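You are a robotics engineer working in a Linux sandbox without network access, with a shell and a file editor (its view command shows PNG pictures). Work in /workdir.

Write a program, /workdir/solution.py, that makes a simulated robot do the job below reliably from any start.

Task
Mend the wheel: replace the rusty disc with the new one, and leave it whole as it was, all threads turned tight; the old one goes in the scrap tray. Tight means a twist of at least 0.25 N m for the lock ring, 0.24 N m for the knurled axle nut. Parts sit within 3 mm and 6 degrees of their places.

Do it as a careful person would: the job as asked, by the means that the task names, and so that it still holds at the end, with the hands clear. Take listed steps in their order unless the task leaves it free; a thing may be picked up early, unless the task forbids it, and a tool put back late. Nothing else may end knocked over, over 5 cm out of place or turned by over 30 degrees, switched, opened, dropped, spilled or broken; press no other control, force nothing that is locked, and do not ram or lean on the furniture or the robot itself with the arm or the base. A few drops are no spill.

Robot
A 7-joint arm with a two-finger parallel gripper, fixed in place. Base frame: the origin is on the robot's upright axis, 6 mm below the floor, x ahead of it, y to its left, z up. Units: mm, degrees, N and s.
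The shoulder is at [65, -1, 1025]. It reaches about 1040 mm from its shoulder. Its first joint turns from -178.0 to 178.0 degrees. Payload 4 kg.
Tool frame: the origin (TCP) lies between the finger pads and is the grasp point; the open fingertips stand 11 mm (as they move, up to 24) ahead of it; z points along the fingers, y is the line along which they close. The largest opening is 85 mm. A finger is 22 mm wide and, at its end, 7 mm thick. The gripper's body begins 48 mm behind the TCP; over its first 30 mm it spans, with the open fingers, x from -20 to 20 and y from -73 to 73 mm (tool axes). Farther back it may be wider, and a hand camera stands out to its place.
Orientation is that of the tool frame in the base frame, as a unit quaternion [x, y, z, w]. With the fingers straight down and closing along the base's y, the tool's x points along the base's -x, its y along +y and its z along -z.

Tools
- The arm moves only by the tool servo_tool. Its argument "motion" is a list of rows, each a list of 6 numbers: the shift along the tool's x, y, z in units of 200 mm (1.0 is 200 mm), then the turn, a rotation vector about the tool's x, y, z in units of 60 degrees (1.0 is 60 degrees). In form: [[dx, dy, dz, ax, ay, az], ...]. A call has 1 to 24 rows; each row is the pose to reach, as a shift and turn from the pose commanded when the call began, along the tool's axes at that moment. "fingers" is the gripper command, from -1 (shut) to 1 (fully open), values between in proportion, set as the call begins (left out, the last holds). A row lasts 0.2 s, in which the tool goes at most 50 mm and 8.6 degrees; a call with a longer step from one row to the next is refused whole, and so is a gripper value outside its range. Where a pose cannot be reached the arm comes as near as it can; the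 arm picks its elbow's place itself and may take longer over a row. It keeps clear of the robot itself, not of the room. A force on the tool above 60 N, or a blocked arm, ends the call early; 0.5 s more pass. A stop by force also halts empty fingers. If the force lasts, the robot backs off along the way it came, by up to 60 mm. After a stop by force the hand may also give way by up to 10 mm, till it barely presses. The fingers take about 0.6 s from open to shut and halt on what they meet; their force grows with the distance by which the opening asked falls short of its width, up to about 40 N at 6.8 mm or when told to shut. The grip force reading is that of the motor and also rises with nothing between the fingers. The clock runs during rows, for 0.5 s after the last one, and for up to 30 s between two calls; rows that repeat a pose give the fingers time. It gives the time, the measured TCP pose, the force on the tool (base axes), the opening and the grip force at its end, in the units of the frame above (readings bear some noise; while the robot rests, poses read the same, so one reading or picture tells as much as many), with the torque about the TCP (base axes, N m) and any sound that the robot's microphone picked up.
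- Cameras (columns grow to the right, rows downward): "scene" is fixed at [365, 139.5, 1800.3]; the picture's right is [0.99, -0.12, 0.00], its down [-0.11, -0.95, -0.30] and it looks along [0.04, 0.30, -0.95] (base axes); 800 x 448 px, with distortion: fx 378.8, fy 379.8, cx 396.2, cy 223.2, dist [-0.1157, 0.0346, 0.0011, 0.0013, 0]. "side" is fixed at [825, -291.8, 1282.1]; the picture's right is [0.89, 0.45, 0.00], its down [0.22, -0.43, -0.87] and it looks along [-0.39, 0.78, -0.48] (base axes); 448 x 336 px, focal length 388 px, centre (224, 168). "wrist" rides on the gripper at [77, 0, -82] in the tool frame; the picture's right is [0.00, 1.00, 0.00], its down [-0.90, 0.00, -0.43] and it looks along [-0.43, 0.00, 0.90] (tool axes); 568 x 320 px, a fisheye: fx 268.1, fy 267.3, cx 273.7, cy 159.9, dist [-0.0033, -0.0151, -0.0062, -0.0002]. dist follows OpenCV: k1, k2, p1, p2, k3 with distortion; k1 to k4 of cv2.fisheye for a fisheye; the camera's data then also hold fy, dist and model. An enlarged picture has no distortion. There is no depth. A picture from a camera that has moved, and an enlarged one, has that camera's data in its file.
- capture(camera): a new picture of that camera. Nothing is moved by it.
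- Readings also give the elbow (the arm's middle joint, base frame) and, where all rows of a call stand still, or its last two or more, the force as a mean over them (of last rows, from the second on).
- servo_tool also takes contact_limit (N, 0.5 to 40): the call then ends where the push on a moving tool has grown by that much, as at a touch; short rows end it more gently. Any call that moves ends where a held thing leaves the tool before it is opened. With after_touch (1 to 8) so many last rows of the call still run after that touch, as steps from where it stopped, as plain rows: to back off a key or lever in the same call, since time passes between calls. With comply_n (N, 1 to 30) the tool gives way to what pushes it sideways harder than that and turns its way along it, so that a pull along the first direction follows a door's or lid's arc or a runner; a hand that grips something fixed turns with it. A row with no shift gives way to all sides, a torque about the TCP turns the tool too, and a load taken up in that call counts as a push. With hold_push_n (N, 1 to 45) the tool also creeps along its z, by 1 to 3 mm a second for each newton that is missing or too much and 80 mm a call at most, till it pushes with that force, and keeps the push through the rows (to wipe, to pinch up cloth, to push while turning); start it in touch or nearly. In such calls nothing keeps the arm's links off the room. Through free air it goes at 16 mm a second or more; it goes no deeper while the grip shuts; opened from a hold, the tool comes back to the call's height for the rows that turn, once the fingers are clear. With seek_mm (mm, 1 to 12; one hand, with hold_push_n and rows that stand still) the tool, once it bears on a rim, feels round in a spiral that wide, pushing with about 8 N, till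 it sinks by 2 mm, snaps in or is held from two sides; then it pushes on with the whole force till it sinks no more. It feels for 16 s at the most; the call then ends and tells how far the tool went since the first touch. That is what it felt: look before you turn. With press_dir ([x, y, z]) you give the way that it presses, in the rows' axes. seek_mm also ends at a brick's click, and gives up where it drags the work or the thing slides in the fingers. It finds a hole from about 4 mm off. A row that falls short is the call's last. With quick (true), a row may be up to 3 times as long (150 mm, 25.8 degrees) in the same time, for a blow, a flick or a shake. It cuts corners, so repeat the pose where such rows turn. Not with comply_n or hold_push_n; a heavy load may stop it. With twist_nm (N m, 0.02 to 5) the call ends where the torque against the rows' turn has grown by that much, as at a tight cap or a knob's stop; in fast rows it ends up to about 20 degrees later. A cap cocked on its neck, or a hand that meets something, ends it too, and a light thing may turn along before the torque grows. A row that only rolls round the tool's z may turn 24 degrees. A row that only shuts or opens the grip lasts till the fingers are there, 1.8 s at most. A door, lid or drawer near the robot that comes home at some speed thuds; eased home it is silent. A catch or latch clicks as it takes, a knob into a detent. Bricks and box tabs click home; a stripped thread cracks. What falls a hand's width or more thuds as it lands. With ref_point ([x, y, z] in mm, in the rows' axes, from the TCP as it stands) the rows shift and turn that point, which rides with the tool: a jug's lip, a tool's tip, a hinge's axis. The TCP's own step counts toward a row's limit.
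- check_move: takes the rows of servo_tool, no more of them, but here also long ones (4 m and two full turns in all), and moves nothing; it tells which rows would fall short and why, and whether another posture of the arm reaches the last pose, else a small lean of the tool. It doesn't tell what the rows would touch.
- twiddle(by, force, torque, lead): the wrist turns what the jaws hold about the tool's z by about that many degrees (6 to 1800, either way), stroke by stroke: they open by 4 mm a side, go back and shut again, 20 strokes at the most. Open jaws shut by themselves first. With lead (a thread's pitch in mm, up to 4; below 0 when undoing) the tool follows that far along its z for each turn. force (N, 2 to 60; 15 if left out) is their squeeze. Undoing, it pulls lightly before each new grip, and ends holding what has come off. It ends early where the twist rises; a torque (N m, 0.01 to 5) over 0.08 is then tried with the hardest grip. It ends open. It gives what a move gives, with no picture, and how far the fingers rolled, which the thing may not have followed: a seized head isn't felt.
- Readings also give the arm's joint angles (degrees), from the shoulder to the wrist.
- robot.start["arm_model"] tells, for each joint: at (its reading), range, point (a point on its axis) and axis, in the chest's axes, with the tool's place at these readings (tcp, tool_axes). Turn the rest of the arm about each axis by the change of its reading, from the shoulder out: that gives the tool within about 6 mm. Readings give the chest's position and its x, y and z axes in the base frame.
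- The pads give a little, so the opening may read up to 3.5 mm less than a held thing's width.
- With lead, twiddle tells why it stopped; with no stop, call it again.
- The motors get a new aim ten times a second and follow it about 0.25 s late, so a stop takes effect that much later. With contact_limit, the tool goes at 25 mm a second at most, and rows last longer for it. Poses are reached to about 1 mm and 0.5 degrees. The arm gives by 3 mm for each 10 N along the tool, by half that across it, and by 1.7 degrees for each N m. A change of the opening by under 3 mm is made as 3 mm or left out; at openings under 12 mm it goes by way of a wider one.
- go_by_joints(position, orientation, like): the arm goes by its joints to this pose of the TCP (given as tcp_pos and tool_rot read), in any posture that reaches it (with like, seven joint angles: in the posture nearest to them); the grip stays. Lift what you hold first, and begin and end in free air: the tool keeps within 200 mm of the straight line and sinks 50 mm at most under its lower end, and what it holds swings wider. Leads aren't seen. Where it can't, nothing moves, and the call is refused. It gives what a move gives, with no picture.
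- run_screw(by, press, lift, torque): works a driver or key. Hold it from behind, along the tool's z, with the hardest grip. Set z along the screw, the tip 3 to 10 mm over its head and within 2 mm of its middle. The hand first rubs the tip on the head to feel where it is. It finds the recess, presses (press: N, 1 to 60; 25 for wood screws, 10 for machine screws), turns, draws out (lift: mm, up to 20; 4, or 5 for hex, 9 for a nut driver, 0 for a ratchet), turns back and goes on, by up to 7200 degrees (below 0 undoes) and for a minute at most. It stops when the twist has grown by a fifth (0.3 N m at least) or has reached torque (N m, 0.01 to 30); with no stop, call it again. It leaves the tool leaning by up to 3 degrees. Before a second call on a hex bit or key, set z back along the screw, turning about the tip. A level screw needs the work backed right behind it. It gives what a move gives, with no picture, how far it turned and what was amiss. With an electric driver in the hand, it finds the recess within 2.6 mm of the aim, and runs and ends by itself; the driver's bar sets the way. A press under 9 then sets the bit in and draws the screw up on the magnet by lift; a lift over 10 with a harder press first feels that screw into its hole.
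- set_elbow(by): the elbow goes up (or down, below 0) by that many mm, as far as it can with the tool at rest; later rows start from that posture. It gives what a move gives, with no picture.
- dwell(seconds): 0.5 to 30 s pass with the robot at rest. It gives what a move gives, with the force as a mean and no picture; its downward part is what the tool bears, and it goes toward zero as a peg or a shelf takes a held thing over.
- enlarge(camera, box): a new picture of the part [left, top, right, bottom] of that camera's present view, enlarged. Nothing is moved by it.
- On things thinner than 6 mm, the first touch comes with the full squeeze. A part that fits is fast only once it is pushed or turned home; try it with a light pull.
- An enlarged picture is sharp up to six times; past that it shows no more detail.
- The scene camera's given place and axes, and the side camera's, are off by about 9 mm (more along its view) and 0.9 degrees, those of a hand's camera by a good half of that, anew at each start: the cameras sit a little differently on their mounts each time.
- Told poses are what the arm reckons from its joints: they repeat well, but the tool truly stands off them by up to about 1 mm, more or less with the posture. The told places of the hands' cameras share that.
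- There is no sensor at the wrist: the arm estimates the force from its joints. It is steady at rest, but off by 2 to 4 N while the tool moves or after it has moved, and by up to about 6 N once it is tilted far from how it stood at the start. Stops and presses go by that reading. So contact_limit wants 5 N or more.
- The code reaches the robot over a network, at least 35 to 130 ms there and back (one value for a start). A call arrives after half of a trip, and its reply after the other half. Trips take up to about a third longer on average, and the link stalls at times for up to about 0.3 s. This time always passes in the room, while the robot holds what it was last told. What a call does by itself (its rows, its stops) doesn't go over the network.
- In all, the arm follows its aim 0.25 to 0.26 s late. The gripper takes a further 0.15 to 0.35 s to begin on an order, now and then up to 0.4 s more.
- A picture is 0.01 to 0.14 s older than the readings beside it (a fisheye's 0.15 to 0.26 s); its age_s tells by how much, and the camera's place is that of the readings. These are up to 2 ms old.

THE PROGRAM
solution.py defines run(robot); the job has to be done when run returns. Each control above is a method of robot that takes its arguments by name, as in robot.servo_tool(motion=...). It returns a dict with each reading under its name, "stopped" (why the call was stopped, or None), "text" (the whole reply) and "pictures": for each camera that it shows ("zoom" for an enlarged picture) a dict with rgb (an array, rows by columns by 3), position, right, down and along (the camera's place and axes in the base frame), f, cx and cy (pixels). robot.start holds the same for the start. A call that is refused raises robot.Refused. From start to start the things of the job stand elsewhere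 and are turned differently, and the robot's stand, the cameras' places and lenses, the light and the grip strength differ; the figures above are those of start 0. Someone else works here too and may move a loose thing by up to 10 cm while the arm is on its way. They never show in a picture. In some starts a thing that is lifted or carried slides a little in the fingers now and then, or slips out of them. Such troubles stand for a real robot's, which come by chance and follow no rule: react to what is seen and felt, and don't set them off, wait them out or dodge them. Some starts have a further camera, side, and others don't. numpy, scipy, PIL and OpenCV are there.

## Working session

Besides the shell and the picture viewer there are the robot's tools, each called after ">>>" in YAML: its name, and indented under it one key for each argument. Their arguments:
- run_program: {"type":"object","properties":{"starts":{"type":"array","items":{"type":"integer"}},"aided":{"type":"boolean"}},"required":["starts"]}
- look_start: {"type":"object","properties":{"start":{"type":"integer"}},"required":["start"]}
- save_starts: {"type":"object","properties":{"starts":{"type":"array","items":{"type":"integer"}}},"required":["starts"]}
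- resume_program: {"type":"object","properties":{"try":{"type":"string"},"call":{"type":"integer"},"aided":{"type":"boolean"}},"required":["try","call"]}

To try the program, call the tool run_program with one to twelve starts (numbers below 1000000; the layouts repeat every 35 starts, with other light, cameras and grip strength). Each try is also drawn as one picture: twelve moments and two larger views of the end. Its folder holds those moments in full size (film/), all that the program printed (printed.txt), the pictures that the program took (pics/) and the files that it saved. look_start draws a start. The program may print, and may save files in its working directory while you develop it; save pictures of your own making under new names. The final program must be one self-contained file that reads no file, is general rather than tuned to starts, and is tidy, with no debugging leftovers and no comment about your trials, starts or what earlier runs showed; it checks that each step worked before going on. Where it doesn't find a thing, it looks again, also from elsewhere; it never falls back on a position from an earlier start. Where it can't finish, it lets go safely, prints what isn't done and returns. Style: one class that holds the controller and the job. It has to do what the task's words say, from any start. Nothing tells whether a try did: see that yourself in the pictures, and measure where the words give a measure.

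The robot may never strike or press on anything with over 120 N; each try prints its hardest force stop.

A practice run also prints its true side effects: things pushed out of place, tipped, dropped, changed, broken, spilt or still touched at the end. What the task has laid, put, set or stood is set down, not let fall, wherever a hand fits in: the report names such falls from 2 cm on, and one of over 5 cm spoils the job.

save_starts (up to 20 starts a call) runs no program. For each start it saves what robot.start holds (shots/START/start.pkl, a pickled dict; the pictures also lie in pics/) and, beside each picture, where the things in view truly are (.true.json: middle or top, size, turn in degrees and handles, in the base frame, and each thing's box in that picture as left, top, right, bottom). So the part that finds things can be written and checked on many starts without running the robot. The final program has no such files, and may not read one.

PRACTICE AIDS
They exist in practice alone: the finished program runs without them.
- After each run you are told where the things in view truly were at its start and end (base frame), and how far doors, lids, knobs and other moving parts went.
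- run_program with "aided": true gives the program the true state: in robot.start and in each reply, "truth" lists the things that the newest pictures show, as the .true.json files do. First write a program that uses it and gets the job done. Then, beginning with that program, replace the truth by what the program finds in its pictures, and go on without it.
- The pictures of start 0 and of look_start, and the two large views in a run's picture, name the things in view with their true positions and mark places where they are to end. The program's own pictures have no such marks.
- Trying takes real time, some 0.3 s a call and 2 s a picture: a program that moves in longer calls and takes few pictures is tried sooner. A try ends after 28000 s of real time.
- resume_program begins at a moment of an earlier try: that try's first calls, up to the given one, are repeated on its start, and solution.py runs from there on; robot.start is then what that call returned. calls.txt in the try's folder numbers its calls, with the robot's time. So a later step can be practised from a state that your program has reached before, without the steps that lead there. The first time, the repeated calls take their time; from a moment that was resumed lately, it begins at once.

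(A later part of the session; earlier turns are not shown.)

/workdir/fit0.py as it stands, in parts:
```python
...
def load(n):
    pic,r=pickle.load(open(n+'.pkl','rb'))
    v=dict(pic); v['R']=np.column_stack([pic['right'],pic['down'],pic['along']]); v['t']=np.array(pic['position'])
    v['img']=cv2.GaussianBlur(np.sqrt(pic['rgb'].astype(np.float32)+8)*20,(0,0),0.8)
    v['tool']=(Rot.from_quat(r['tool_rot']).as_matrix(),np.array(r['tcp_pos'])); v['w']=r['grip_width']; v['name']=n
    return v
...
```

View /workdir/pics/a.png

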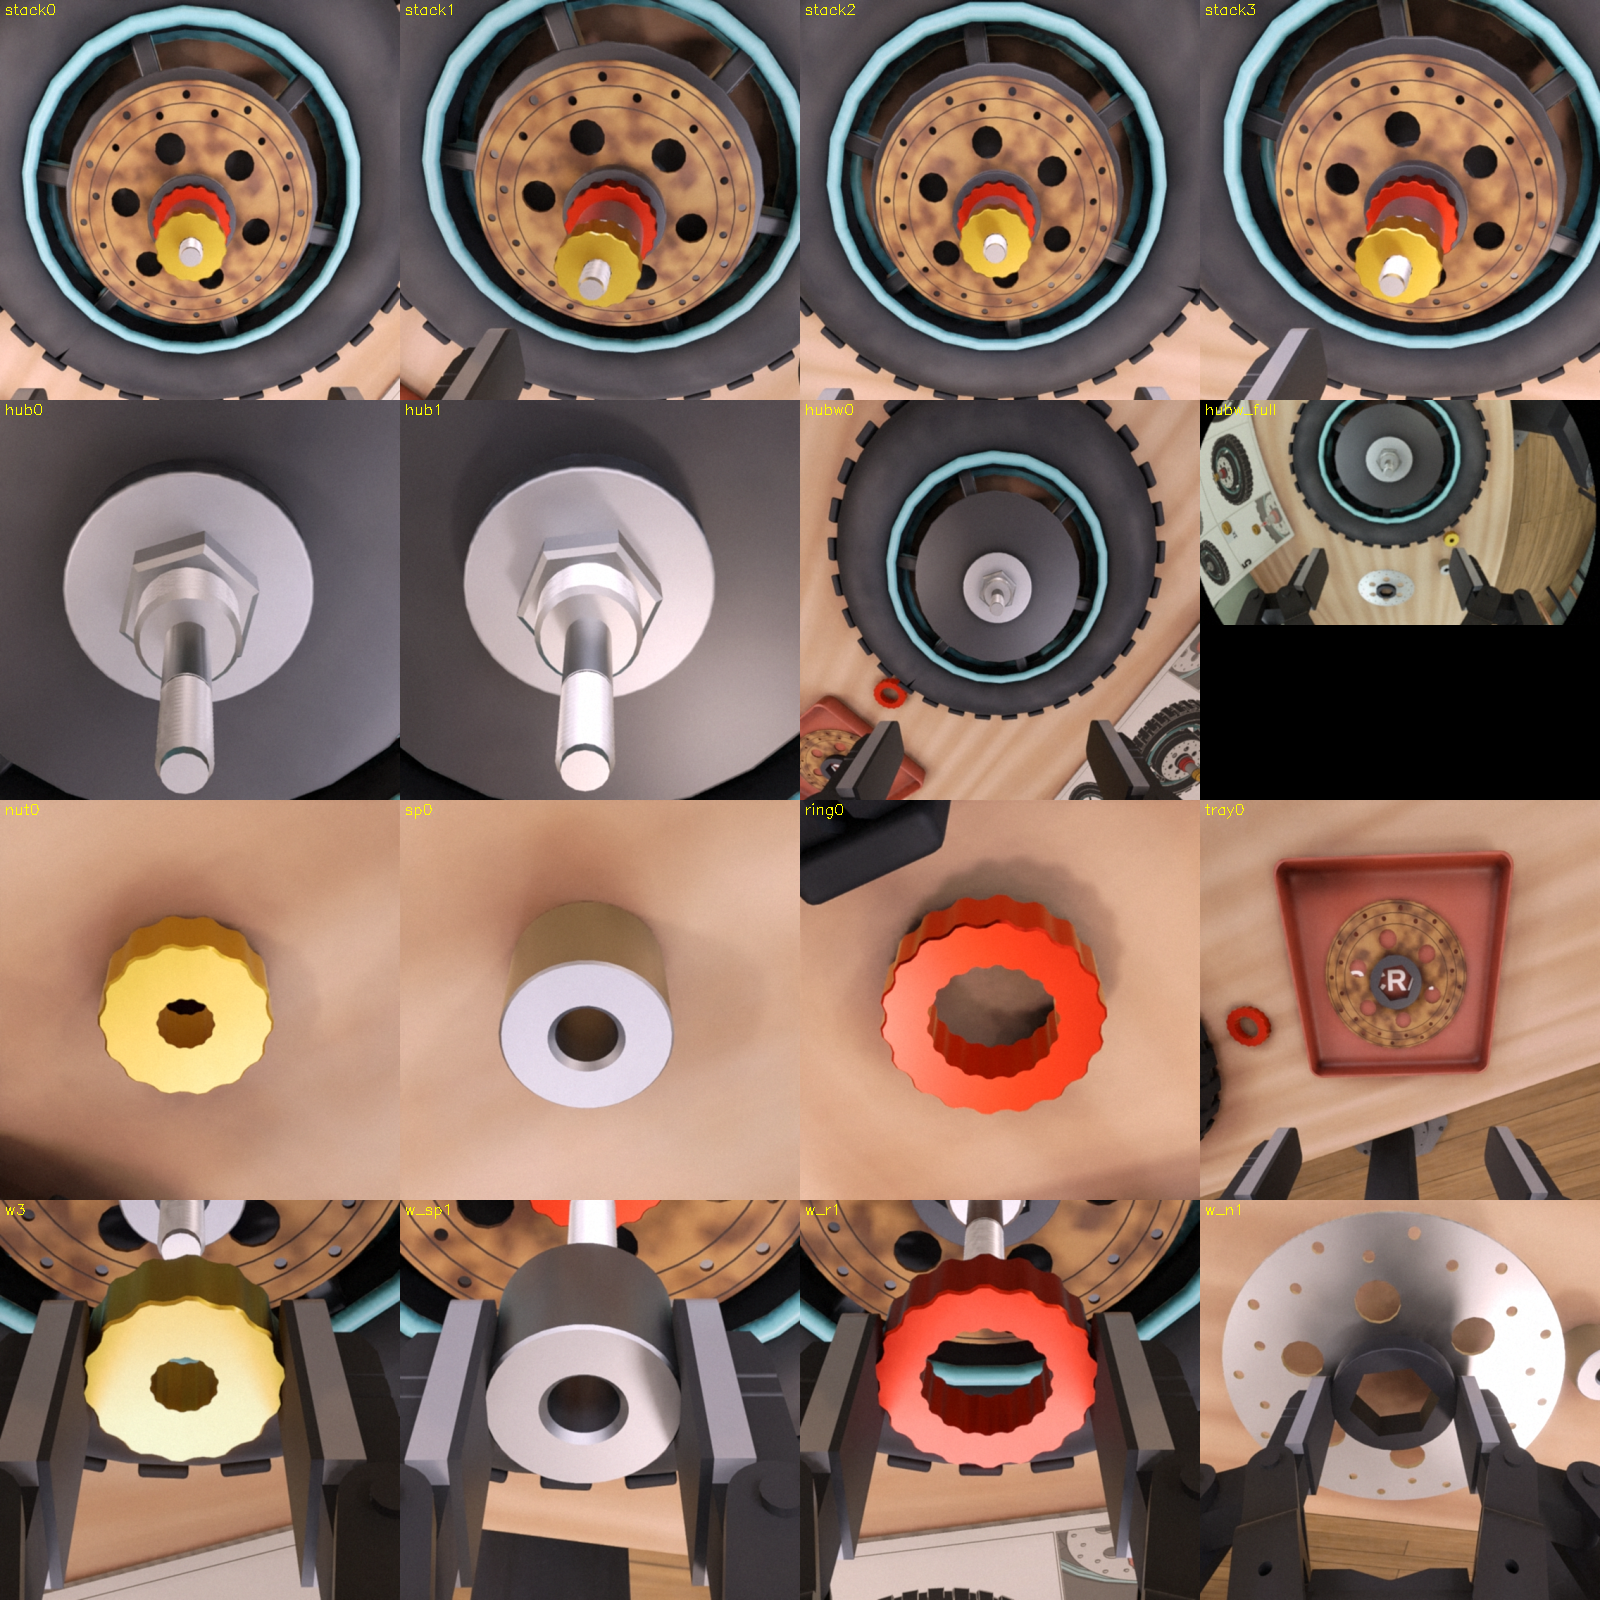

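```bash
cd /workdir && cat > lay.py <<'E'
import pickle,json,numpy as np
for i in range(36):
    s=pickle.load(open(f'shots/{i}/start.pkl','rb'))
    t={}
    for c in s['pictures']:
        for th in json.load(open(f'shots/{i}/pics/000_{c}.true.json'))['things']: t.setdefault(th['name'],th)
    def pol(n):
        if n not in t: return '   -     -  '
        p=np.array(t[n].get('centre',t[n].get('top')))[:2]-[60,0]; return '%4.0f %5.0f'%(np.linalg.norm(p),np.degrees(np.arctan2(p[1],p[0])))
    P=lambda n:np.array(t[n].get('centre',t[n].get('top')))[:2]
    d=lambda n:np.linalg.norm(P(n)-P('rear scooter wheel')) if n in t and 'rear scooter wheel' in t else 0
    p=np.array(s['tcp_pos'])
    print(i,'W',pol('rear scooter wheel'),'| N',pol('new disc'),'%3.0f'%d('new disc'),'| T',pol('scrap tray'),'%3.0f'%d('scrap tray'),'| tcp %3.0f %4.0f %4.0f'%(np.hypot(p[0]-60,p[1]),np.degrees(np.arctan2(p[1],p[0]-60)),p[2]),s['joint angles'],'side' in s['pictures'],s['pictures']['scene']['position'])
E
python3 lay.py; cat t2.py t3.py t4.py
```

```text
0 W  654    55 | N  829    76 321 | T  624    22 367 | tcp 367   85 1097 [83.5, 7.4, -1.6, 89.1, 0.3, 83.4, 94.9] True [ 365.   139.5 1800.3]
1 W  630    58 | N  803    82 338 | T  663    26 356 | tcp 365   84 1121 [83.8, 7.0, 0.1, 85.3, 0.0, 87.9, 96.4] True [ 146.6  405.6 1826.5]
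2 W  634    50 | N  672    76 300 | T  748    16 423 | tcp 430   98 1042 [92.3, 17.6, -7.1, 86.4, 2.2, 76.2, 80.4] True [ 315.7  244.6 1864.9]
3 W  563    28 | N  706    57 347 | T  550    -6 325 | tcp 400    9 1072 [-35.7, 25.0, -68.0, 85.9, 23.2, 84.7, 147.4] True [  60.3  221.8 2115.6]
4 W  560    39 | N  539    72 312 | T  649     6 351 | tcp 370   23 1112 [-8.4, 10.6, -38.6, 85.1, 6.7, 86.6, 149.8] True [ 252.4  287.9 1808. ]
5 W  596    53 | N  644    79 283 | T  686    28 287 | tcp 441   79 1043 [78.2, 18.7, -1.1, 84.4, 0.3, 76.9, 100.8] True [ 234.5  353.6 1819. ]
6 W  555   -57 | N  671   -22 391 | T  754   -83 353 | tcp 400  -49 1084 [-48.0, 12.2, 0.9, 85.5, -0.1, 82.4, -131.0] True [   5.3  -48.1 2153.9]
7 W  545    48 | N  652    77 320 | T  708    18 361 | tcp 490   34 1053 [23.6, 26.2, -16.2, 72.4, 7.1, 82.3, 140.7] True [ 486.1  524.2 1855.5]
8 W  657    47 | N  663    77 338 | T  703    19 332 | tcp 325   34 1142 [23.7, 1.7, -10.2, 87.3, 0.3, 91.0, 146.2] True [ 615.8   77.9 1793.4]
9 W  592    42 | N  784    63 310 | T  726     6 429 | tcp 435   69 1037 [69.1, 18.1, 0.0, 86.4, 0.0, 75.5, 110.9] True [ 445.3  109.3 1845.4]
10 W  583    30 | N  670    56 299 | T  701    -3 376 | tcp 366  -17 1131 [11.4, 7.1, 33.1, 84.3, -3.9, 89.7, -158.4] True [ 418.8  -69.2 1811.7]
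11 W  577    50 | N  706    77 321 | T  648    18 354 | tcp 400    6 1110 [-42.0, 33.6, -86.8, 79.7, 33.7, 96.7, 140.3] True [ 554.5  578.  1843.3]
12 W  624    57 | N  712    80 281 | T  699    30 318 | tcp 410   20 1040 [-13.9, 20.5, -46.8, 89.4, 15.2, 76.7, 145.4] True [ 244.5  370.1 1807.3]
13 W  637    36 | N  670    72 403 | T  678     7 332 | tcp 492   33 1080 [21.3, 26.5, -20.2, 67.4, 8.9, 87.5, 140.1] True [ 399.7 -108.5 2136.1]
14 W  609    40 | N  649    67 297 | T  685    16 279 | tcp 416   84 1112 [83.4, 14.1, -1.1, 78.0, 0.2, 88.0, 95.6] True [ 558.4  131.3 1787.8]
15 W  568    35 | N  649    70 379 | T  619     0 353 | tcp 332   46 1124 [44.9, 2.5, -1.1, 89.8, 0.0, 87.7, 134.1] True [ 368.7  128.  1855.1]
16 W  625    18 | N  657    48 330 | T  653   -12 331 | tcp 383   47 1076 [46.9, 10.1, 0.2, 89.7, 0.0, 80.3, 133.3] True [ 402.6  173.4 1839.4]
17 W  558    26 | N  586    59 326 | T  663    -3 322 | tcp 426   59 1082 [57.9, 15.7, -1.1, 81.3, 0.3, 83.0, 121.0] True [ 641.2  107.  1843.8]
18 W  509    36 | N  678    72 401 | T  605    -1 367 | tcp 400    7 1096 [-41.5, 35.9, -89.2, 82.1, 36.1, 95.9, 136.9] True [ 421.6  166.9 1879.6]
19 W  575    37 | N  644    69 341 | T  601     3 348 | tcp 348   66 1107 [66.1, 4.8, 0.0, 90.3, 0.0, 84.9, 113.8] True [ 211.   264.7 1792.7]
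20 W  591    53 | N  747    77 314 | T  664    22 346 | tcp 404   23 1127 [-4.4, 15.8, -38.4, 76.6, 9.8, 90.9, 147.2] True [ 445.4  210.  1804.7]
21 W  677    51 | N  645    80 326 | T  630    24 314 | tcp 402   16 1118 [-29.6, 25.8, -72.8, 78.3, 24.7, 93.2, 140.1] True [ 124.2  404.7 1788.7]
22 W  541    53 | N  772    81 387 | T  617    25 297 | tcp 441   95 1046 [94.0, 18.5, -1.0, 84.0, 0.3, 77.4, 84.9] True [ 301.8  105.2 1804.1]
23 W  665    45 | N  673    70 295 | T  763    18 350 | tcp 400    3 1058 [-43.2, 26.9, -70.6, 88.2, 25.4, 83.0, 151.4] True [ 369.9  234.3 1865.1]
24 W  576    45 | N  623    74 300 | T  750    19 339 | tcp 372   91 1107 [88.9, 8.1, -1.8, 86.4, 0.3, 85.5, 89.3] True [ 311.1   72.1 1804.5]
25 W  660    56 | N  782    83 358 | T  723    32 297 | tcp 442   77 1034 [76.6, 19.1, 0.2, 85.3, -0.1, 75.5, 103.5] True [ 221.2  414.5 1818.5]
26 W  669    -5 | N  870    17 363 | T  636   -37 361 | tcp 362    3 1129 [-53.0, 29.3, -92.3, 82.6, 29.6, 97.5, 144.6] True [ 461.7   51.2 1828.7]
27 W  659    45 | N  691    76 358 | T  611    12 360 | tcp 381    0 1109 [123.6, -36.6, 80.0, 86.3, 36.4, 98.8, 140.6] True [ 174.7  407.2 1817.1]
28 W  605    48 | N  686    74 310 | T  683    21 310 | tcp 380   98 1073 [96.1, 9.7, -1.9, 90.8, 0.3, 79.4, 81.9] True [ 352.4  137.5 1828.8]
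29 W  612    63 | N  630    97 357 | T  731    31 394 | tcp 353   71 1125 [69.3, 5.3, -2.1, 86.4, 0.2, 88.2, 108.6] True [ 286.8  252.5 1900.5]
30 W  687    65 | N  758    87 288 | T  724    36 350 | tcp 408   77 1104 [74.9, 13.0, -2.4, 80.9, 0.5, 86.1, 102.7] True [  34.   630.5 1780.9]
31 W  512    18 | N  600    60 403 | T  563   -19 347 | tcp 416   46 1060 [41.7, 15.1, -5.9, 86.3, 1.5, 78.6, 132.3] True [ 371.2  134.1 1888.3]
32 W  613    28 | N  671    56 308 | T  741     1 347 | tcp 426   60 1051 [57.6, 16.6, -2.6, 85.8, 0.7, 77.7, 119.8] True [ 427.6   86.9 1820.5]
33 W  557    58 | N  738    84 342 | T  659    26 349 | tcp 432   87 1034 [85.7, 17.9, -2.0, 87.2, 0.7, 74.9, 92.3] True [  99.1  261.1 1823. ]
34 W  682    66 | N  808    93 367 | T  704    41 299 | tcp 393  110 1043 [75.7, 17.7, -46.2, 92.0, 13.0, 75.9, 56.5] True [ 350.   193.5 1804.7]
35 W  654    55 | N  829    76 321 | T  624    22 367 | tcp 498   43 1060 [41.6, 26.1, -1.6, 69.9, 0.7, 83.9, 136.9] True [ 266.7  308.7 1822.6]
from fit0 import *
np.set_printoptions(precision=2,suppress=True,linewidth=200)
V=[load(f'runs/012_start0/stack{k}') for k in range(6)]
def disc(d):
    rb,hb,r1,r2,hs,ro,zt,rboss=d
    cs=[circle(hb,zt,20,pol(rb,60*k)) for k in range(6)]+[circle(hs,zt,6,pol(r2 if k%2 else r1,15*k)) for k in range(24)]+[circle(ro,zt,90),circle(rboss,12,48)]
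    return cs
def fn(x):
    cs=disc(x[12:20])+[circle(x[20],x[21],24)]
    return (x[:6],rv([x[10],x[11],0])@rv([0,0,x[9]]),x[6:9],*cat(*cs),[(0,25,0,12),(0,21,12,25),(0,16.5,25,65),(0,5.4,60,76)])
x0=[0,0,0,0,0,0, 436,535,813,-58,0,0, 38,7.9,54,61,2,67.5,2,24.5,4,76]
sig=[5,5,5,1,1,1, 5,5,.001,3,.3,.3]+[.001]*10
obs=[(v,fn) for v in V]
x,M,s=fit(obs,x0,sig,(8,6,5,4,3,2,1,.6),True); print(x)
sig[12:]=[1]*10; sig[-1]=.001
x,M,s=fit(obs,x,sig,(1,1,.6,.4,.3,.3),True); print(x); print(s)
np.save('x_stack.npy',x)
draw(obs,x,M)
from fit0 import *
np.set_printoptions(precision=2,suppress=True,linewidth=200)
V=[load(f'runs/012_start0/stack{k}') for k in range(6)]
def mk(k):
  def fn(x):
    rb,hb,r1,r2,hs,ro,zt,rboss,rtip,ztip=x[12:22]
    cs=[circle(hb,zt,20,pol(rb,60*k)) for k in range(6)]+[circle(hs,zt,6,pol(r2 if k%2 else r1,15*k)) for k in range(24)]+[circle(ro,zt,90),circle(rboss,12,48),circle(rtip,ztip,24)]
    d=x[22+6*k:28+6*k]
    return (x[:6]+d,rv([x[10],x[11],0])@rv([0,0,x[9]]),x[6:9],*cat(*cs),[(0,25,0,12),(0,22,12,25),(0,17,25,65),(0,5.4,60,76)])
  return fn
x0=list(np.load('x_stack.npy'))+[0]*36; x0[17]=70; x0[18]=2;x0[20]=4.2
sig=[5,5,5,1,1,1, 5,5,.001,3,.3,.3]+[1,1,1,1,1,.001,.001,1,1,1]+[.25,.25,.25,.03,.03,.03]*6
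obs=[(v,mk(k)) for k,v in enumerate(V)]
x,M,s=fit(obs,x0,sig,(2,1,1,.6,.4,.3,.3),True); print(x[:22]); print(s[:22]); print(x[22:].reshape(-1,6))
np.save('x_cal.npy',x[:6])
for k,v in enumerate(V):
    R,t=cam(v,x[:6]); Rt,p=v['tool']; print(Rt.T@(t-p), v['f'],v['cx'],v['cy'],v['age_s'])
from fit0 import *
import sys
np.set_printoptions(precision=2,suppress=True,linewidth=200)
C=np.load('x_cal.npy')
def run(names,P,fl,d0,model,yaws):
    V=[load(n) for n in names]; nd=len(d0)
    def mk(k):
        def fn(x):
            d=x[4+nd+3*k:7+nd+3*k]; cs,sol=model(x[4:4+nd])
            return (C+np.r_[d,0,0,0],rv([0,0,x[3]]),x[:3],*cat(*cs),sol)
        return fn
    obs=[(v,mk(k)) for k,v in enumerate(V)]; best=None
    for y in yaws:
        x0=[*P,746,y]+list(d0)+[0]*3*len(V)
        sig=[3,3,.001,5]+[.001]*nd+[.2]*3*len(V)
        x,M,s=fit(obs,x0,sig,(3,2,1,.6))
        q=sum((m[0]&(np.abs(((m[6]-m[1])*m[2]).sum(1))<1.5)).sum() for m in M)
        if best is None or q>best[0]: best=(q,x)
    sig[4:4+nd]=[.3]*nd
    x,M,s=fit(obs,best[1],sig,(.6,.4,.3,.2,.2,.15),True); print(x[:4],x[4:4+nd]*10,s[4:4+nd]*10,x[4+nd:])
    return obs,x,M
def fluted(fl):
    def model(d):
        ro,amp,ri,h,ch,hb=d
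        return [circle(ro,h-ch,fl*8,fl=fl,amp=amp/ro),circle(ro-ch,h,fl*8,fl=fl,amp=amp/ro),circle(ri,h,fl*6,fl=fl,amp=amp/ro),circle(ro,hb,fl*8,fl=fl,amp=amp/ro),circle(ri,0,fl*4,fl=fl,amp=amp/ro)],[(ri,ro-amp,0,h)]
    return model
def spacer(d):
    ro,ri,h,ch,ci,hb=d
    return [circle(ro,h-ch,80),circle(ro-ch,h,80),circle(ri+ci,h,50),circle(ri,h-ci,50),circle(ro,hb,80)],[(ri+.5,ro-.2,0,h-.3)]
D='runs/013_start0/'
out=[]
for k,a in enumerate([([D+f'nut{k}' for k in range(3)],[239.5,600],14,[15.6,.4,5.4,13,.4,.4],fluted(14),range(0,26,5)),
   ([D+f'ring{k}' for k in range(3)],[539.5,359],18,[20.5,.5,12.2,12,.4,.4],fluted(18),range(0,20,4)),
   ([D+f'sp{k}' for k in range(3)],[200,660],0,[15,5.6,24,.5,1.2,.5],spacer,[0])]):
    obs,x,M=run(*a); draw(obs,x,M,f'pics/b{k}.png'); out.append(cv2.imread(f'pics/b{k}.png'))
cv2.imwrite('pics/a.png',cv2.resize(np.vstack(out),None,fx=.9,fy=.9))
```

```bash
cd /workdir && cat runs/009_start0/printed.txt | cut -c1-260 | head -90; cat runs/009_start0/solution.py | sed -n '/^def run/,$p'
```

```text
move t 343.6 p [121.3, 719.3, 815.7] yaw 55.0 tilt -0.1 -0.1 j7 -24.8 F [0.3, -1.0, 0.1] T [0.16, 0.09, -0.13] g 66.7 0.0 stop None
move t 345.4 p [120.7, 719.8, 773.3] yaw 55.1 tilt -0.2 0.0 j7 -23.3 F [0.2, 0.4, 0.3] T [0.07, 0.13, -0.03] g 66.7 0.0 stop None
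grip0 t 347.1 p [121.6, 719.6, 773.2] yaw 55.1 tilt -0.2 0.0 j7 -23.2 F [-0.5, 0.4, 0.2] T [-0.04, -0.14, 0.06] g 49.1 39.7 stop None
      | mean force: [-0.22, 0.24, -0.15]
move t 348.5 p [121.2, 719.1, 806.9] yaw 54.6 tilt 0.4 -0.0 j7 -25.0 F [-0.4, -0.7, -4.9] T [0.15, 0.13, -0.1] g 49.1 39.9 stop None
move t 350.0 p [121.3, 688.0, 930.5] yaw 55.0 tilt -0.1 0.2 j7 -22.2 F [-1.0, 0.3, -3.3] T [-0.08, -0.1, -0.02] g 49.1 39.7 stop None
move t 352.3 p [436.1, 535.0, 930.4] yaw 53.7 tilt -0.2 -0.2 j7 12.3 F [-1.5, -0.1, -2.1] T [0.02, -0.18, 0.0] g 49.1 39.6 stop None
move t 355.3 p [435.5, 534.9, 871.7] yaw 53.7 tilt -0.0 0.3 j7 14.5 F [0.2, -1.4, -3.1] T [0.26, 0.18, 0.08] g 49.1 39.9 stop None
move t 358.6 p [437.0, 534.5, 841.1] yaw 54.1 tilt 0.3 0.3 j7 16.1 F [1.2, 0.0, -1.1] T [-0.01, 0.33, -0.02] g 49.1 39.7 stop stopped in row 13: the force on the tool changed by as much as was asked; the commanded pose now lies on the row's line, as far along 
      | stopped in row 13: the force on the tool changed by as much as was asked; the commanded pose now lies on the row's line, as far along as the tool got
   TRUE new disc {'centre': [436.0, 535.0, 820.0], 'yaw': 123.0, 'tilt': 0, 'foot_top_z': [814.0, 827.0]}
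grip66 t 360.0 p [437.0, 534.5, 841.2] yaw 54.1 tilt 0.3 0.3 j7 16.1 F [1.6, 0.4, -0.9] T [-0.02, 0.34, -0.02] g 65.9 0.0 stop None
      | mean force: [1.52, 0.26, -0.84]
move t 361.4 p [436.6, 535.3, 936.3] yaw 54.8 tilt -0.0 -0.2 j7 12.7 F [0.7, -0.3, -1.2] T [0.11, 0.23, -0.02] g 65.9 0.0 stop None
   TRUE new disc {'centre': [436.0, 535.0, 819.0], 'yaw': 123.0, 'tilt': 0, 'foot_top_z': [813.0, 825.0]}
move t 363.2 p [538.2, 359.8, 936.2] yaw 55.0 tilt -0.3 -0.0 j7 36.0 F [-0.1, 0.4, -0.8] T [0.04, 0.12, -0.07] g 65.9 0.1 stop None
move t 364.4 p [540.7, 358.6, 806.5] yaw 54.9 tilt -0.2 -0.2 j7 40.2 F [-1.1, 1.9, -0.4] T [-0.26, -0.11, -0.1] g 65.9 0.2 stop None
move t 365.9 p [538.4, 358.8, 770.7] yaw 54.9 tilt 0.3 0.2 j7 41.4 F [0.8, -0.4, 1.3] T [0.06, 0.16, -0.03] g 65.9 0.1 stop None
grip0 t 367.8 p [538.2, 358.9, 770.7] yaw 54.9 tilt 0.3 0.2 j7 41.3 F [0.5, -0.4, 1.0] T [0.06, 0.19, -0.02] g 40.5 40.0 stop None
      | mean force: [0.58, -0.37, 1.02]
move t 369.3 p [539.3, 358.4, 931.4] yaw 54.8 tilt 0.0 0.0 j7 36.4 F [-0.4, -0.8, -1.6] T [0.12, 0.0, -0.03] g 40.5 39.5 stop None
move t 371.7 p [436.9, 535.1, 930.5] yaw 54.8 tilt 0.1 0.1 j7 13.3 F [0.6, 0.2, -1.7] T [0.0, 0.12, -0.06] g 40.5 39.9 stop None
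move t 375.4 p [436.5, 535.6, 871.4] yaw 54.9 tilt 0.1 0.1 j7 15.6 F [-0.7, -1.3, 0.2] T [0.27, 0.05, -0.12] g 40.5 39.5 stop None
move t 378.2 p [436.6, 533.9, 852.6] yaw 54.8 tilt 0.0 0.0 j7 16.1 F [0.0, -1.8, -0.9] T [-0.02, 0.08, 0.03] g 40.5 39.6 stop stopped in row 11: the force on the tool changed by as much as was asked; the commanded pose now lies on the row's line, as far along 
      | stopped in row 11: the force on the tool changed by as much as was asked; the commanded pose now lies on the row's line, as far along as the tool got
   TRUE lock ring {'centre': [436.0, 535.0, 834.0], 'yaw': -125.0, 'tilt': 0, 'foot_top_z': [828.0, 840.0]}
roll t 381.4 p [436.7, 534.8, 852.9] yaw -140.8 tilt -0.2 -0.2 j7 140.8 F [1.6, -0.6, 1.4] T [0.12, 0.21, -0.6] g 42.1 35.7 stop None
   TRUE lock ring {'centre': [436.0, 535.0, 834.0], 'yaw': -123.0, 'tilt': 0, 'foot_top_z': [828.0, 840.0]}
roll t 391.5 p [436.9, 534.6, 852.2] yaw -110.0 tilt -0.1 -0.1 j7 -142.1 F [3.0, -1.3, 2.3] T [-0.02, 0.42, 0.01] g 42.1 36.0 stop None
   TRUE lock ring {'centre': [436.0, 535.0, 833.0], 'yaw': -92.0, 'tilt': 0, 'foot_top_z': [827.0, 839.0]}
   TRUE rear scooter wheel {'centre': [436.0, 535.0, 818.0], 'yaw': -58.0, 'tilt': 0, 'foot_top_z': [746.0, 889.0]}
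grip52 t 393.7 p [436.8, 534.6, 852.1] yaw -109.7 tilt -0.0 -0.2 j7 -141.9 F [0.4, -0.8, -0.5] T [0.15, 0.2, -0.1] g 51.6 0.0 stop None
      | mean force: [0.54, -0.83, -0.91]
move t 394.4 p [435.6, 535.6, 850.2] yaw -110.4 tilt -0.0 -0.2 j7 -142.5 F [-1.7, -1.1, -0.3] T [0.16, -0.16, -0.1] g 51.6 0.0 stop None
roll t 400.4 p [435.4, 534.9, 850.0] yaw -140.2 tilt -0.1 -0.0 j7 143.0 F [1.0, -0.9, -0.9] T [0.23, 0.2, 0.01] g 51.6 0.1 stop None
grip0 t 402.1 p [436.3, 534.6, 851.0] yaw -140.2 tilt -0.2 -0.5 j7 143.3 F [0.5, -1.2, 0.7] T [-0.21, -0.19, 0.07] g 42.1 39.4 stop None
      | mean force: [-0.21, -1.0, 0.21]
roll t 407.9 p [436.6, 533.7, 850.2] yaw -110.7 tilt 0.2 -0.0 j7 -142.4 F [3.4, -1.7, -0.9] T [-0.11, 0.01, -0.08] g 41.6 39.3 stop None
   TRUE lock ring {'centre': [436.0, 535.0, 832.0], 'yaw': -61.0, 'tilt': 0, 'foot_top_z': [826.0, 838.0]}
   TRUE rear scooter wheel {'centre': [436.0, 535.0, 818.0], 'yaw': -58.0, 'tilt': 0, 'foot_top_z': [746.0, 889.0]}
grip52 t 409.5 p [435.2, 535.6, 849.0] yaw -110.2 tilt -0.3 0.1 j7 -142.3 F [0.0, -1.0, 1.2] T [0.17, 0.14, -0.14] g 52.9 0.0 stop None
      | mean force: [1.16, -1.34, -0.09]
move t 410.3 p [436.0, 534.3, 852.4] yaw -110.2 tilt 0.2 -0.0 j7 -142.1 F [0.9, 0.3, -1.0] T [0.0, 0.25, 0.02] g 52.9 0.2 stop None
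roll t 416.1 p [436.9, 534.4, 851.5] yaw -139.9 tilt 0.3 -0.0 j7 143.2 F [0.8, 0.4, -0.6] T [-0.04, 0.24, -0.06] g 52.9 0.1 stop None
grip0 t 417.8 p [436.4, 534.6, 852.7] yaw -140.3 tilt 0.1 0.0 j7 142.9 F [0.7, -0.6, 1.0] T [0.05, 0.23, -0.12] g 42.1 39.3 stop None
      | mean force: [0.45, -0.66, -0.32]
roll t 421.6 p [436.6, 535.2, 852.6] yaw 113.7 tilt 0.1 0.1 j7 57.4 F [-0.1, -0.2, 0.1] T [0.26, 0.08, 0.01] g 41.6 39.8 stop stopped in row 6: the torque grew by the amount asked; the commanded pose is now the measured one
      | stopped in row 6: the torque grew by the amount asked; the commanded pose is now the measured one
   TRUE lock ring {'centre': [436.0, 535.0, 832.0], 'yaw': -167.0, 'tilt': 0, 'foot_top_z': [826.0, 838.0]}
   TRUE rear scooter wheel {'centre': [436.0, 535.0, 818.0], 'yaw': -58.0, 'tilt': 0, 'foot_top_z': [746.0, 889.0]}
def run(robot):
    b=B(robot)
    W=np.array([436.3,534.8]); z0=746; N=np.array([121,719.])
    at=lambda z,xy=W:[xy[0],xy[1],z0+z]
    h=np.degrees(np.arctan2(W[1],W[0]-60))
    b.move(at(70,N),down(h))
    b.zoom('wrist',at(5,N),110,'w_n0')
    b.move(at(6+21.3,N),down(h),step=10)
    b.grip(0,1)
    b.move(at(60,N),down(h),step=10)
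    b.zoom('wrist',b.p-[0,0,20],130,'w_n1')
    b.move(at(185,N-[0,30]),down(h))
    b.move(at(185),down(h-1))
    b.move(at(125),down(h-1),step=10,contact_limit=8)
    b.move(at(85),down(h-1),step=3,contact_limit=8)
    b.tr([NEW],'wrist')
    b.zoom('wrist',at(80),90,'w_n2')
    b.grip(66,1)
    b.move(at(190),down(h))
    b.tr([NEW],'wrist')
    b.zoom('wrist',at(80),70,'w_n3')
    P3=[539,359]
    b.move(at(190,P3),down(h))
    b.move(at(60,P3),down(h))
    b.move(at(3+22.7,P3),down(h),step=10)
    b.grip(0,1)
    b.move(at(185,P3),down(h))
    b.move(at(185),down(h))
    b.move(at(125),down(h),step=10,contact_limit=8)
    b.move(at(95),down(h),step=3,contact_limit=8)
    b.tr([RING],'wrist')
    b.zoom('wrist',at(88),70,'w_r0')
    roll(b,-165)
    b.tr([RING],'wrist')
    for i in range(6):
        r=roll(b,330,1.0 if i else 2.5,twist_nm=0.2)
        t=b.tr([RING,WH],'wrist')
        if r['stopped']: break
        b.grip(52,1)
        b.move(at(t[RING]['foot_top_z'][0]-z0+3+22.7),down(b.yaw))
        roll(b,-330)
        b.grip(0,1)
```

```bash
cd /workdir && cat > t5.py <<'E'
import pickle,json,numpy as np
from scipy.spatial.transform import Rotation as Rot
np.set_printoptions(precision=3,suppress=True,linewidth=200)
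for i in range(0,12):
    s=pickle.load(open(f'shots/{i}/start.pkl','rb')); p=s['pictures']['wrist']; R=Rot.from_quat(s['tool_rot']).as_matrix()
    print(i,R.T@(p['position']-np.array(s['tcp_pos'])),R.T@p['along'],R.T@p['right'],p['f'],p['fy'],p['cx'],p['cy'],p['dist'],p['rgb'].shape,s['pictures']['scene']['f'],s['pictures']['scene']['rgb'].shape)
for n in ('012_start0/stack0','012_start0/stack1','013_start0/nut0','013_start0/hubw0','013_start0/hubw_full'):
    p,r=pickle.load(open(f'runs/{n}.pkl','rb')); R=Rot.from_quat(r['tool_rot']).as_matrix()
    print(n,R.T@(p['position']-np.array(r['tcp_pos'])),R.T@p['along'],R.T@p['right'],{k:v for k,v in p.items() if k not in('rgb','position','along','right','down')})
print(r.keys()); print(r['text']); print(s.keys())
import collections
c=collections.Counter()
for i in range(40):
    for cam in ('scene','wrist','side'):
        try: T=json.load(open(f'shots/{i}/pics/000_{cam}.true.json'))['things']
        except: continue
        for th in T: c[(th['name'],tuple(th['size']))]+=1
print(c)
E
python3 t5.py; cat runs/013_start0/calls.txt | tail -5; ls runs/013_start0/pics | head
```

```text
0 [ 76.438   0.415 -80.953] [-0.429 -0.001  0.903] [0.001 1.    0.001] 268.1 267.3 273.7 159.9 [-0.003 -0.015 -0.006 -0.   ] (320, 568, 3) 378.8 (448, 800, 3)
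1 [ 76.499   0.291 -81.001] [-0.43   0.002  0.903] [ 0.003  1.    -0.001] 268.1 267.3 273.7 159.9 [-0.003 -0.015 -0.006 -0.   ] (320, 568, 3) 451.7 (448, 800, 3)
2 [ 76.4   0.4 -80.8] [-0.429 -0.     0.903] [0.001 1.    0.001] 268.1 267.3 273.7 159.9 [-0.003 -0.015 -0.006 -0.   ] (320, 568, 3) 505.2 (448, 800, 3)
3 [ 76.3     0.538 -80.801] [-0.43   0.001  0.903] [ 0.001  1.    -0.001] 268.1 267.3 273.7 159.9 [-0.003 -0.015 -0.006 -0.   ] (320, 568, 3) 548.0 (448, 800, 3)
4 [ 76.4   0.4 -80.7] [-0.431 -0.     0.902] [0.002 1.    0.001] 268.1 267.3 273.7 159.9 [-0.003 -0.015 -0.006 -0.   ] (320, 568, 3) 385.6 (448, 800, 3)
5 [ 76.3     0.062 -80.9  ] [-0.429 -0.001  0.903] [-0.     1.     0.001] 268.1 267.3 273.7 159.9 [-0.003 -0.015 -0.006 -0.   ] (320, 568, 3) 548.0 (448, 800, 3)
6 [ 76.399   0.553 -81.3  ] [-0.429 -0.     0.903] [-0.  1. -0.] 268.1 267.3 273.7 159.9 [-0.003 -0.015 -0.006 -0.   ] (320, 568, 3) 548.0 (448, 800, 3)
7 [ 76.701   0.708 -80.799] [-0.43   0.     0.903] [ 0.  1. -0.] 268.1 267.3 273.7 159.9 [-0.003 -0.015 -0.006 -0.   ] (320, 568, 3) 548.0 (448, 800, 3)
8 [ 76.298   0.853 -80.8  ] [-0.43   0.     0.903] [ 0.  1. -0.] 268.1 267.3 273.7 159.9 [-0.003 -0.015 -0.006 -0.   ] (320, 568, 3) 407.4 (448, 800, 3)
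9 [ 76.3   0.4 -81. ] [-0.43   0.     0.903] [ 0.  1. -0.] 268.1 267.3 273.7 159.9 [-0.003 -0.015 -0.006 -0.   ] (320, 568, 3) 431.6 (448, 800, 3)
10 [ 76.539   0.4   -80.753] [-0.429  0.     0.903] [0. 1. 0.] 268.1 267.3 273.7 159.9 [-0.003 -0.015 -0.006 -0.   ] (320, 568, 3) 456.9 (448, 800, 3)
11 [ 76.139   0.361 -80.752] [-0.43   0.     0.903] [ 0.  1. -0.] 268.1 267.3 273.7 159.9 [-0.003 -0.015 -0.006 -0.   ] (320, 568, 3) 512.6 (448, 800, 3)
012_start0/stack0 [ 76.952   0.174 -80.995] [-0.429  0.001  0.903] [ 0.001  1.    -0.   ] {'f': 560.4, 'cx': 279.9, 'cy': 438.0, 'age_s': 0.162}
012_start0/stack1 [ 76.517   0.563 -81.073] [-0.429 -0.     0.903] [0.001 1.    0.001] {'f': 569.7, 'cx': 384.6, 'cy': 351.7, 'age_s': 0.159}
013_start0/nut0 [ 76.466   0.106 -80.428] [-0.431 -0.001  0.902] [-0.001  1.     0.   ] {'f': 1208.9, 'cx': 287.2, 'cy': 190.9, 'age_s': 0.172}
013_start0/hubw0 [ 76.218   0.17  -81.079] [-0.431  0.     0.902] [0.001 1.    0.   ] {'f': 381.3, 'cx': 285.6, 'cy': 378.9, 'age_s': 0.18}
013_start0/hubw_full [ 76.697   0.032 -80.829] [-0.43   0.002  0.903] [ 0.003  1.    -0.001] {'f': 268.1, 'cx': 273.7, 'cy': 159.9, 'fy': 267.3, 'dist': array([-0.003, -0.015, -0.006, -0.   ]), 'model': 'fisheye', 'age_s': 0.16}
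dict_keys(['stopped', 'text', 'time', 'tcp_pos', 'tool_rot', 'wrist_force', 'wrist_torque', 'grip_width', 'grip_force', 'joint angles', 'elbow', "joints allow a turn about the tool's z of", 'chest position', 'chest axes'])
time: 299.5
tcp_pos: [414.4, 567.2, 976.4]
tool_rot: [0.887, -0.463, 0.0, 0.001]
wrist_force: [0.1, 0.7, -1.5]
wrist_torque: [-0.12, 0.09, -0.02]
grip_width: 84.8
grip_force: 0.0
joint angles: [68.4, 61.3, 56.8, 26.3, -48.8, 102.7, -101.2]
elbow: [203.9, 343.1, 1222.2]
joints allow a turn about the tool's z of: [70.0, -280.0]
chest position: [0.0, 0.0, 1024.8]
chest axes: [[1.0, 0.0, 0.0], [0.0, 1.0, 0.0], [0.0, 0.0, 1.0]]
dict_keys(['stopped', 'text', 'time', 'tcp_pos', 'tool_rot', 'wrist_force', 'wrist_torque', 'grip_width', 'grip_force', 'joint angles', 'elbow', 'chest position', 'chest axes', 'pictures', 'arm_model'])
Counter({('rear scooter wheel', (312.0, 312.0, 143.0)): 120, ('new disc', (135.0, 135.0, 12.0)): 120, ('axle spacer', (29.0, 29.0, 24.0)): 120, ('lock ring', (41.0, 41.0, 12.0)): 120, ('knurled axle nut', (31.0, 31.0, 13.0)): 120, ('rusty disc', (135.0, 135.0, 12.0)): 120, ('scrap tray', (180.0, 180.0)): 120, ('scrap tray', (190.0, 190.0, 28.0)): 24, ('leaflet', (420.0, 193.0, 265.0)): 3})
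201 348.1 s servo_tool
202 348.2 s enlarge
203 350.6 s servo_tool
204 350.7 s enlarge
205 350.8 s capture
193_wrist.json
193_wrist.png
194_side.json
194_side.png
195_wrist.json
195_wrist.png
198_zoom.json
198_zoom.png
200_zoom.json
200_zoom.png
```

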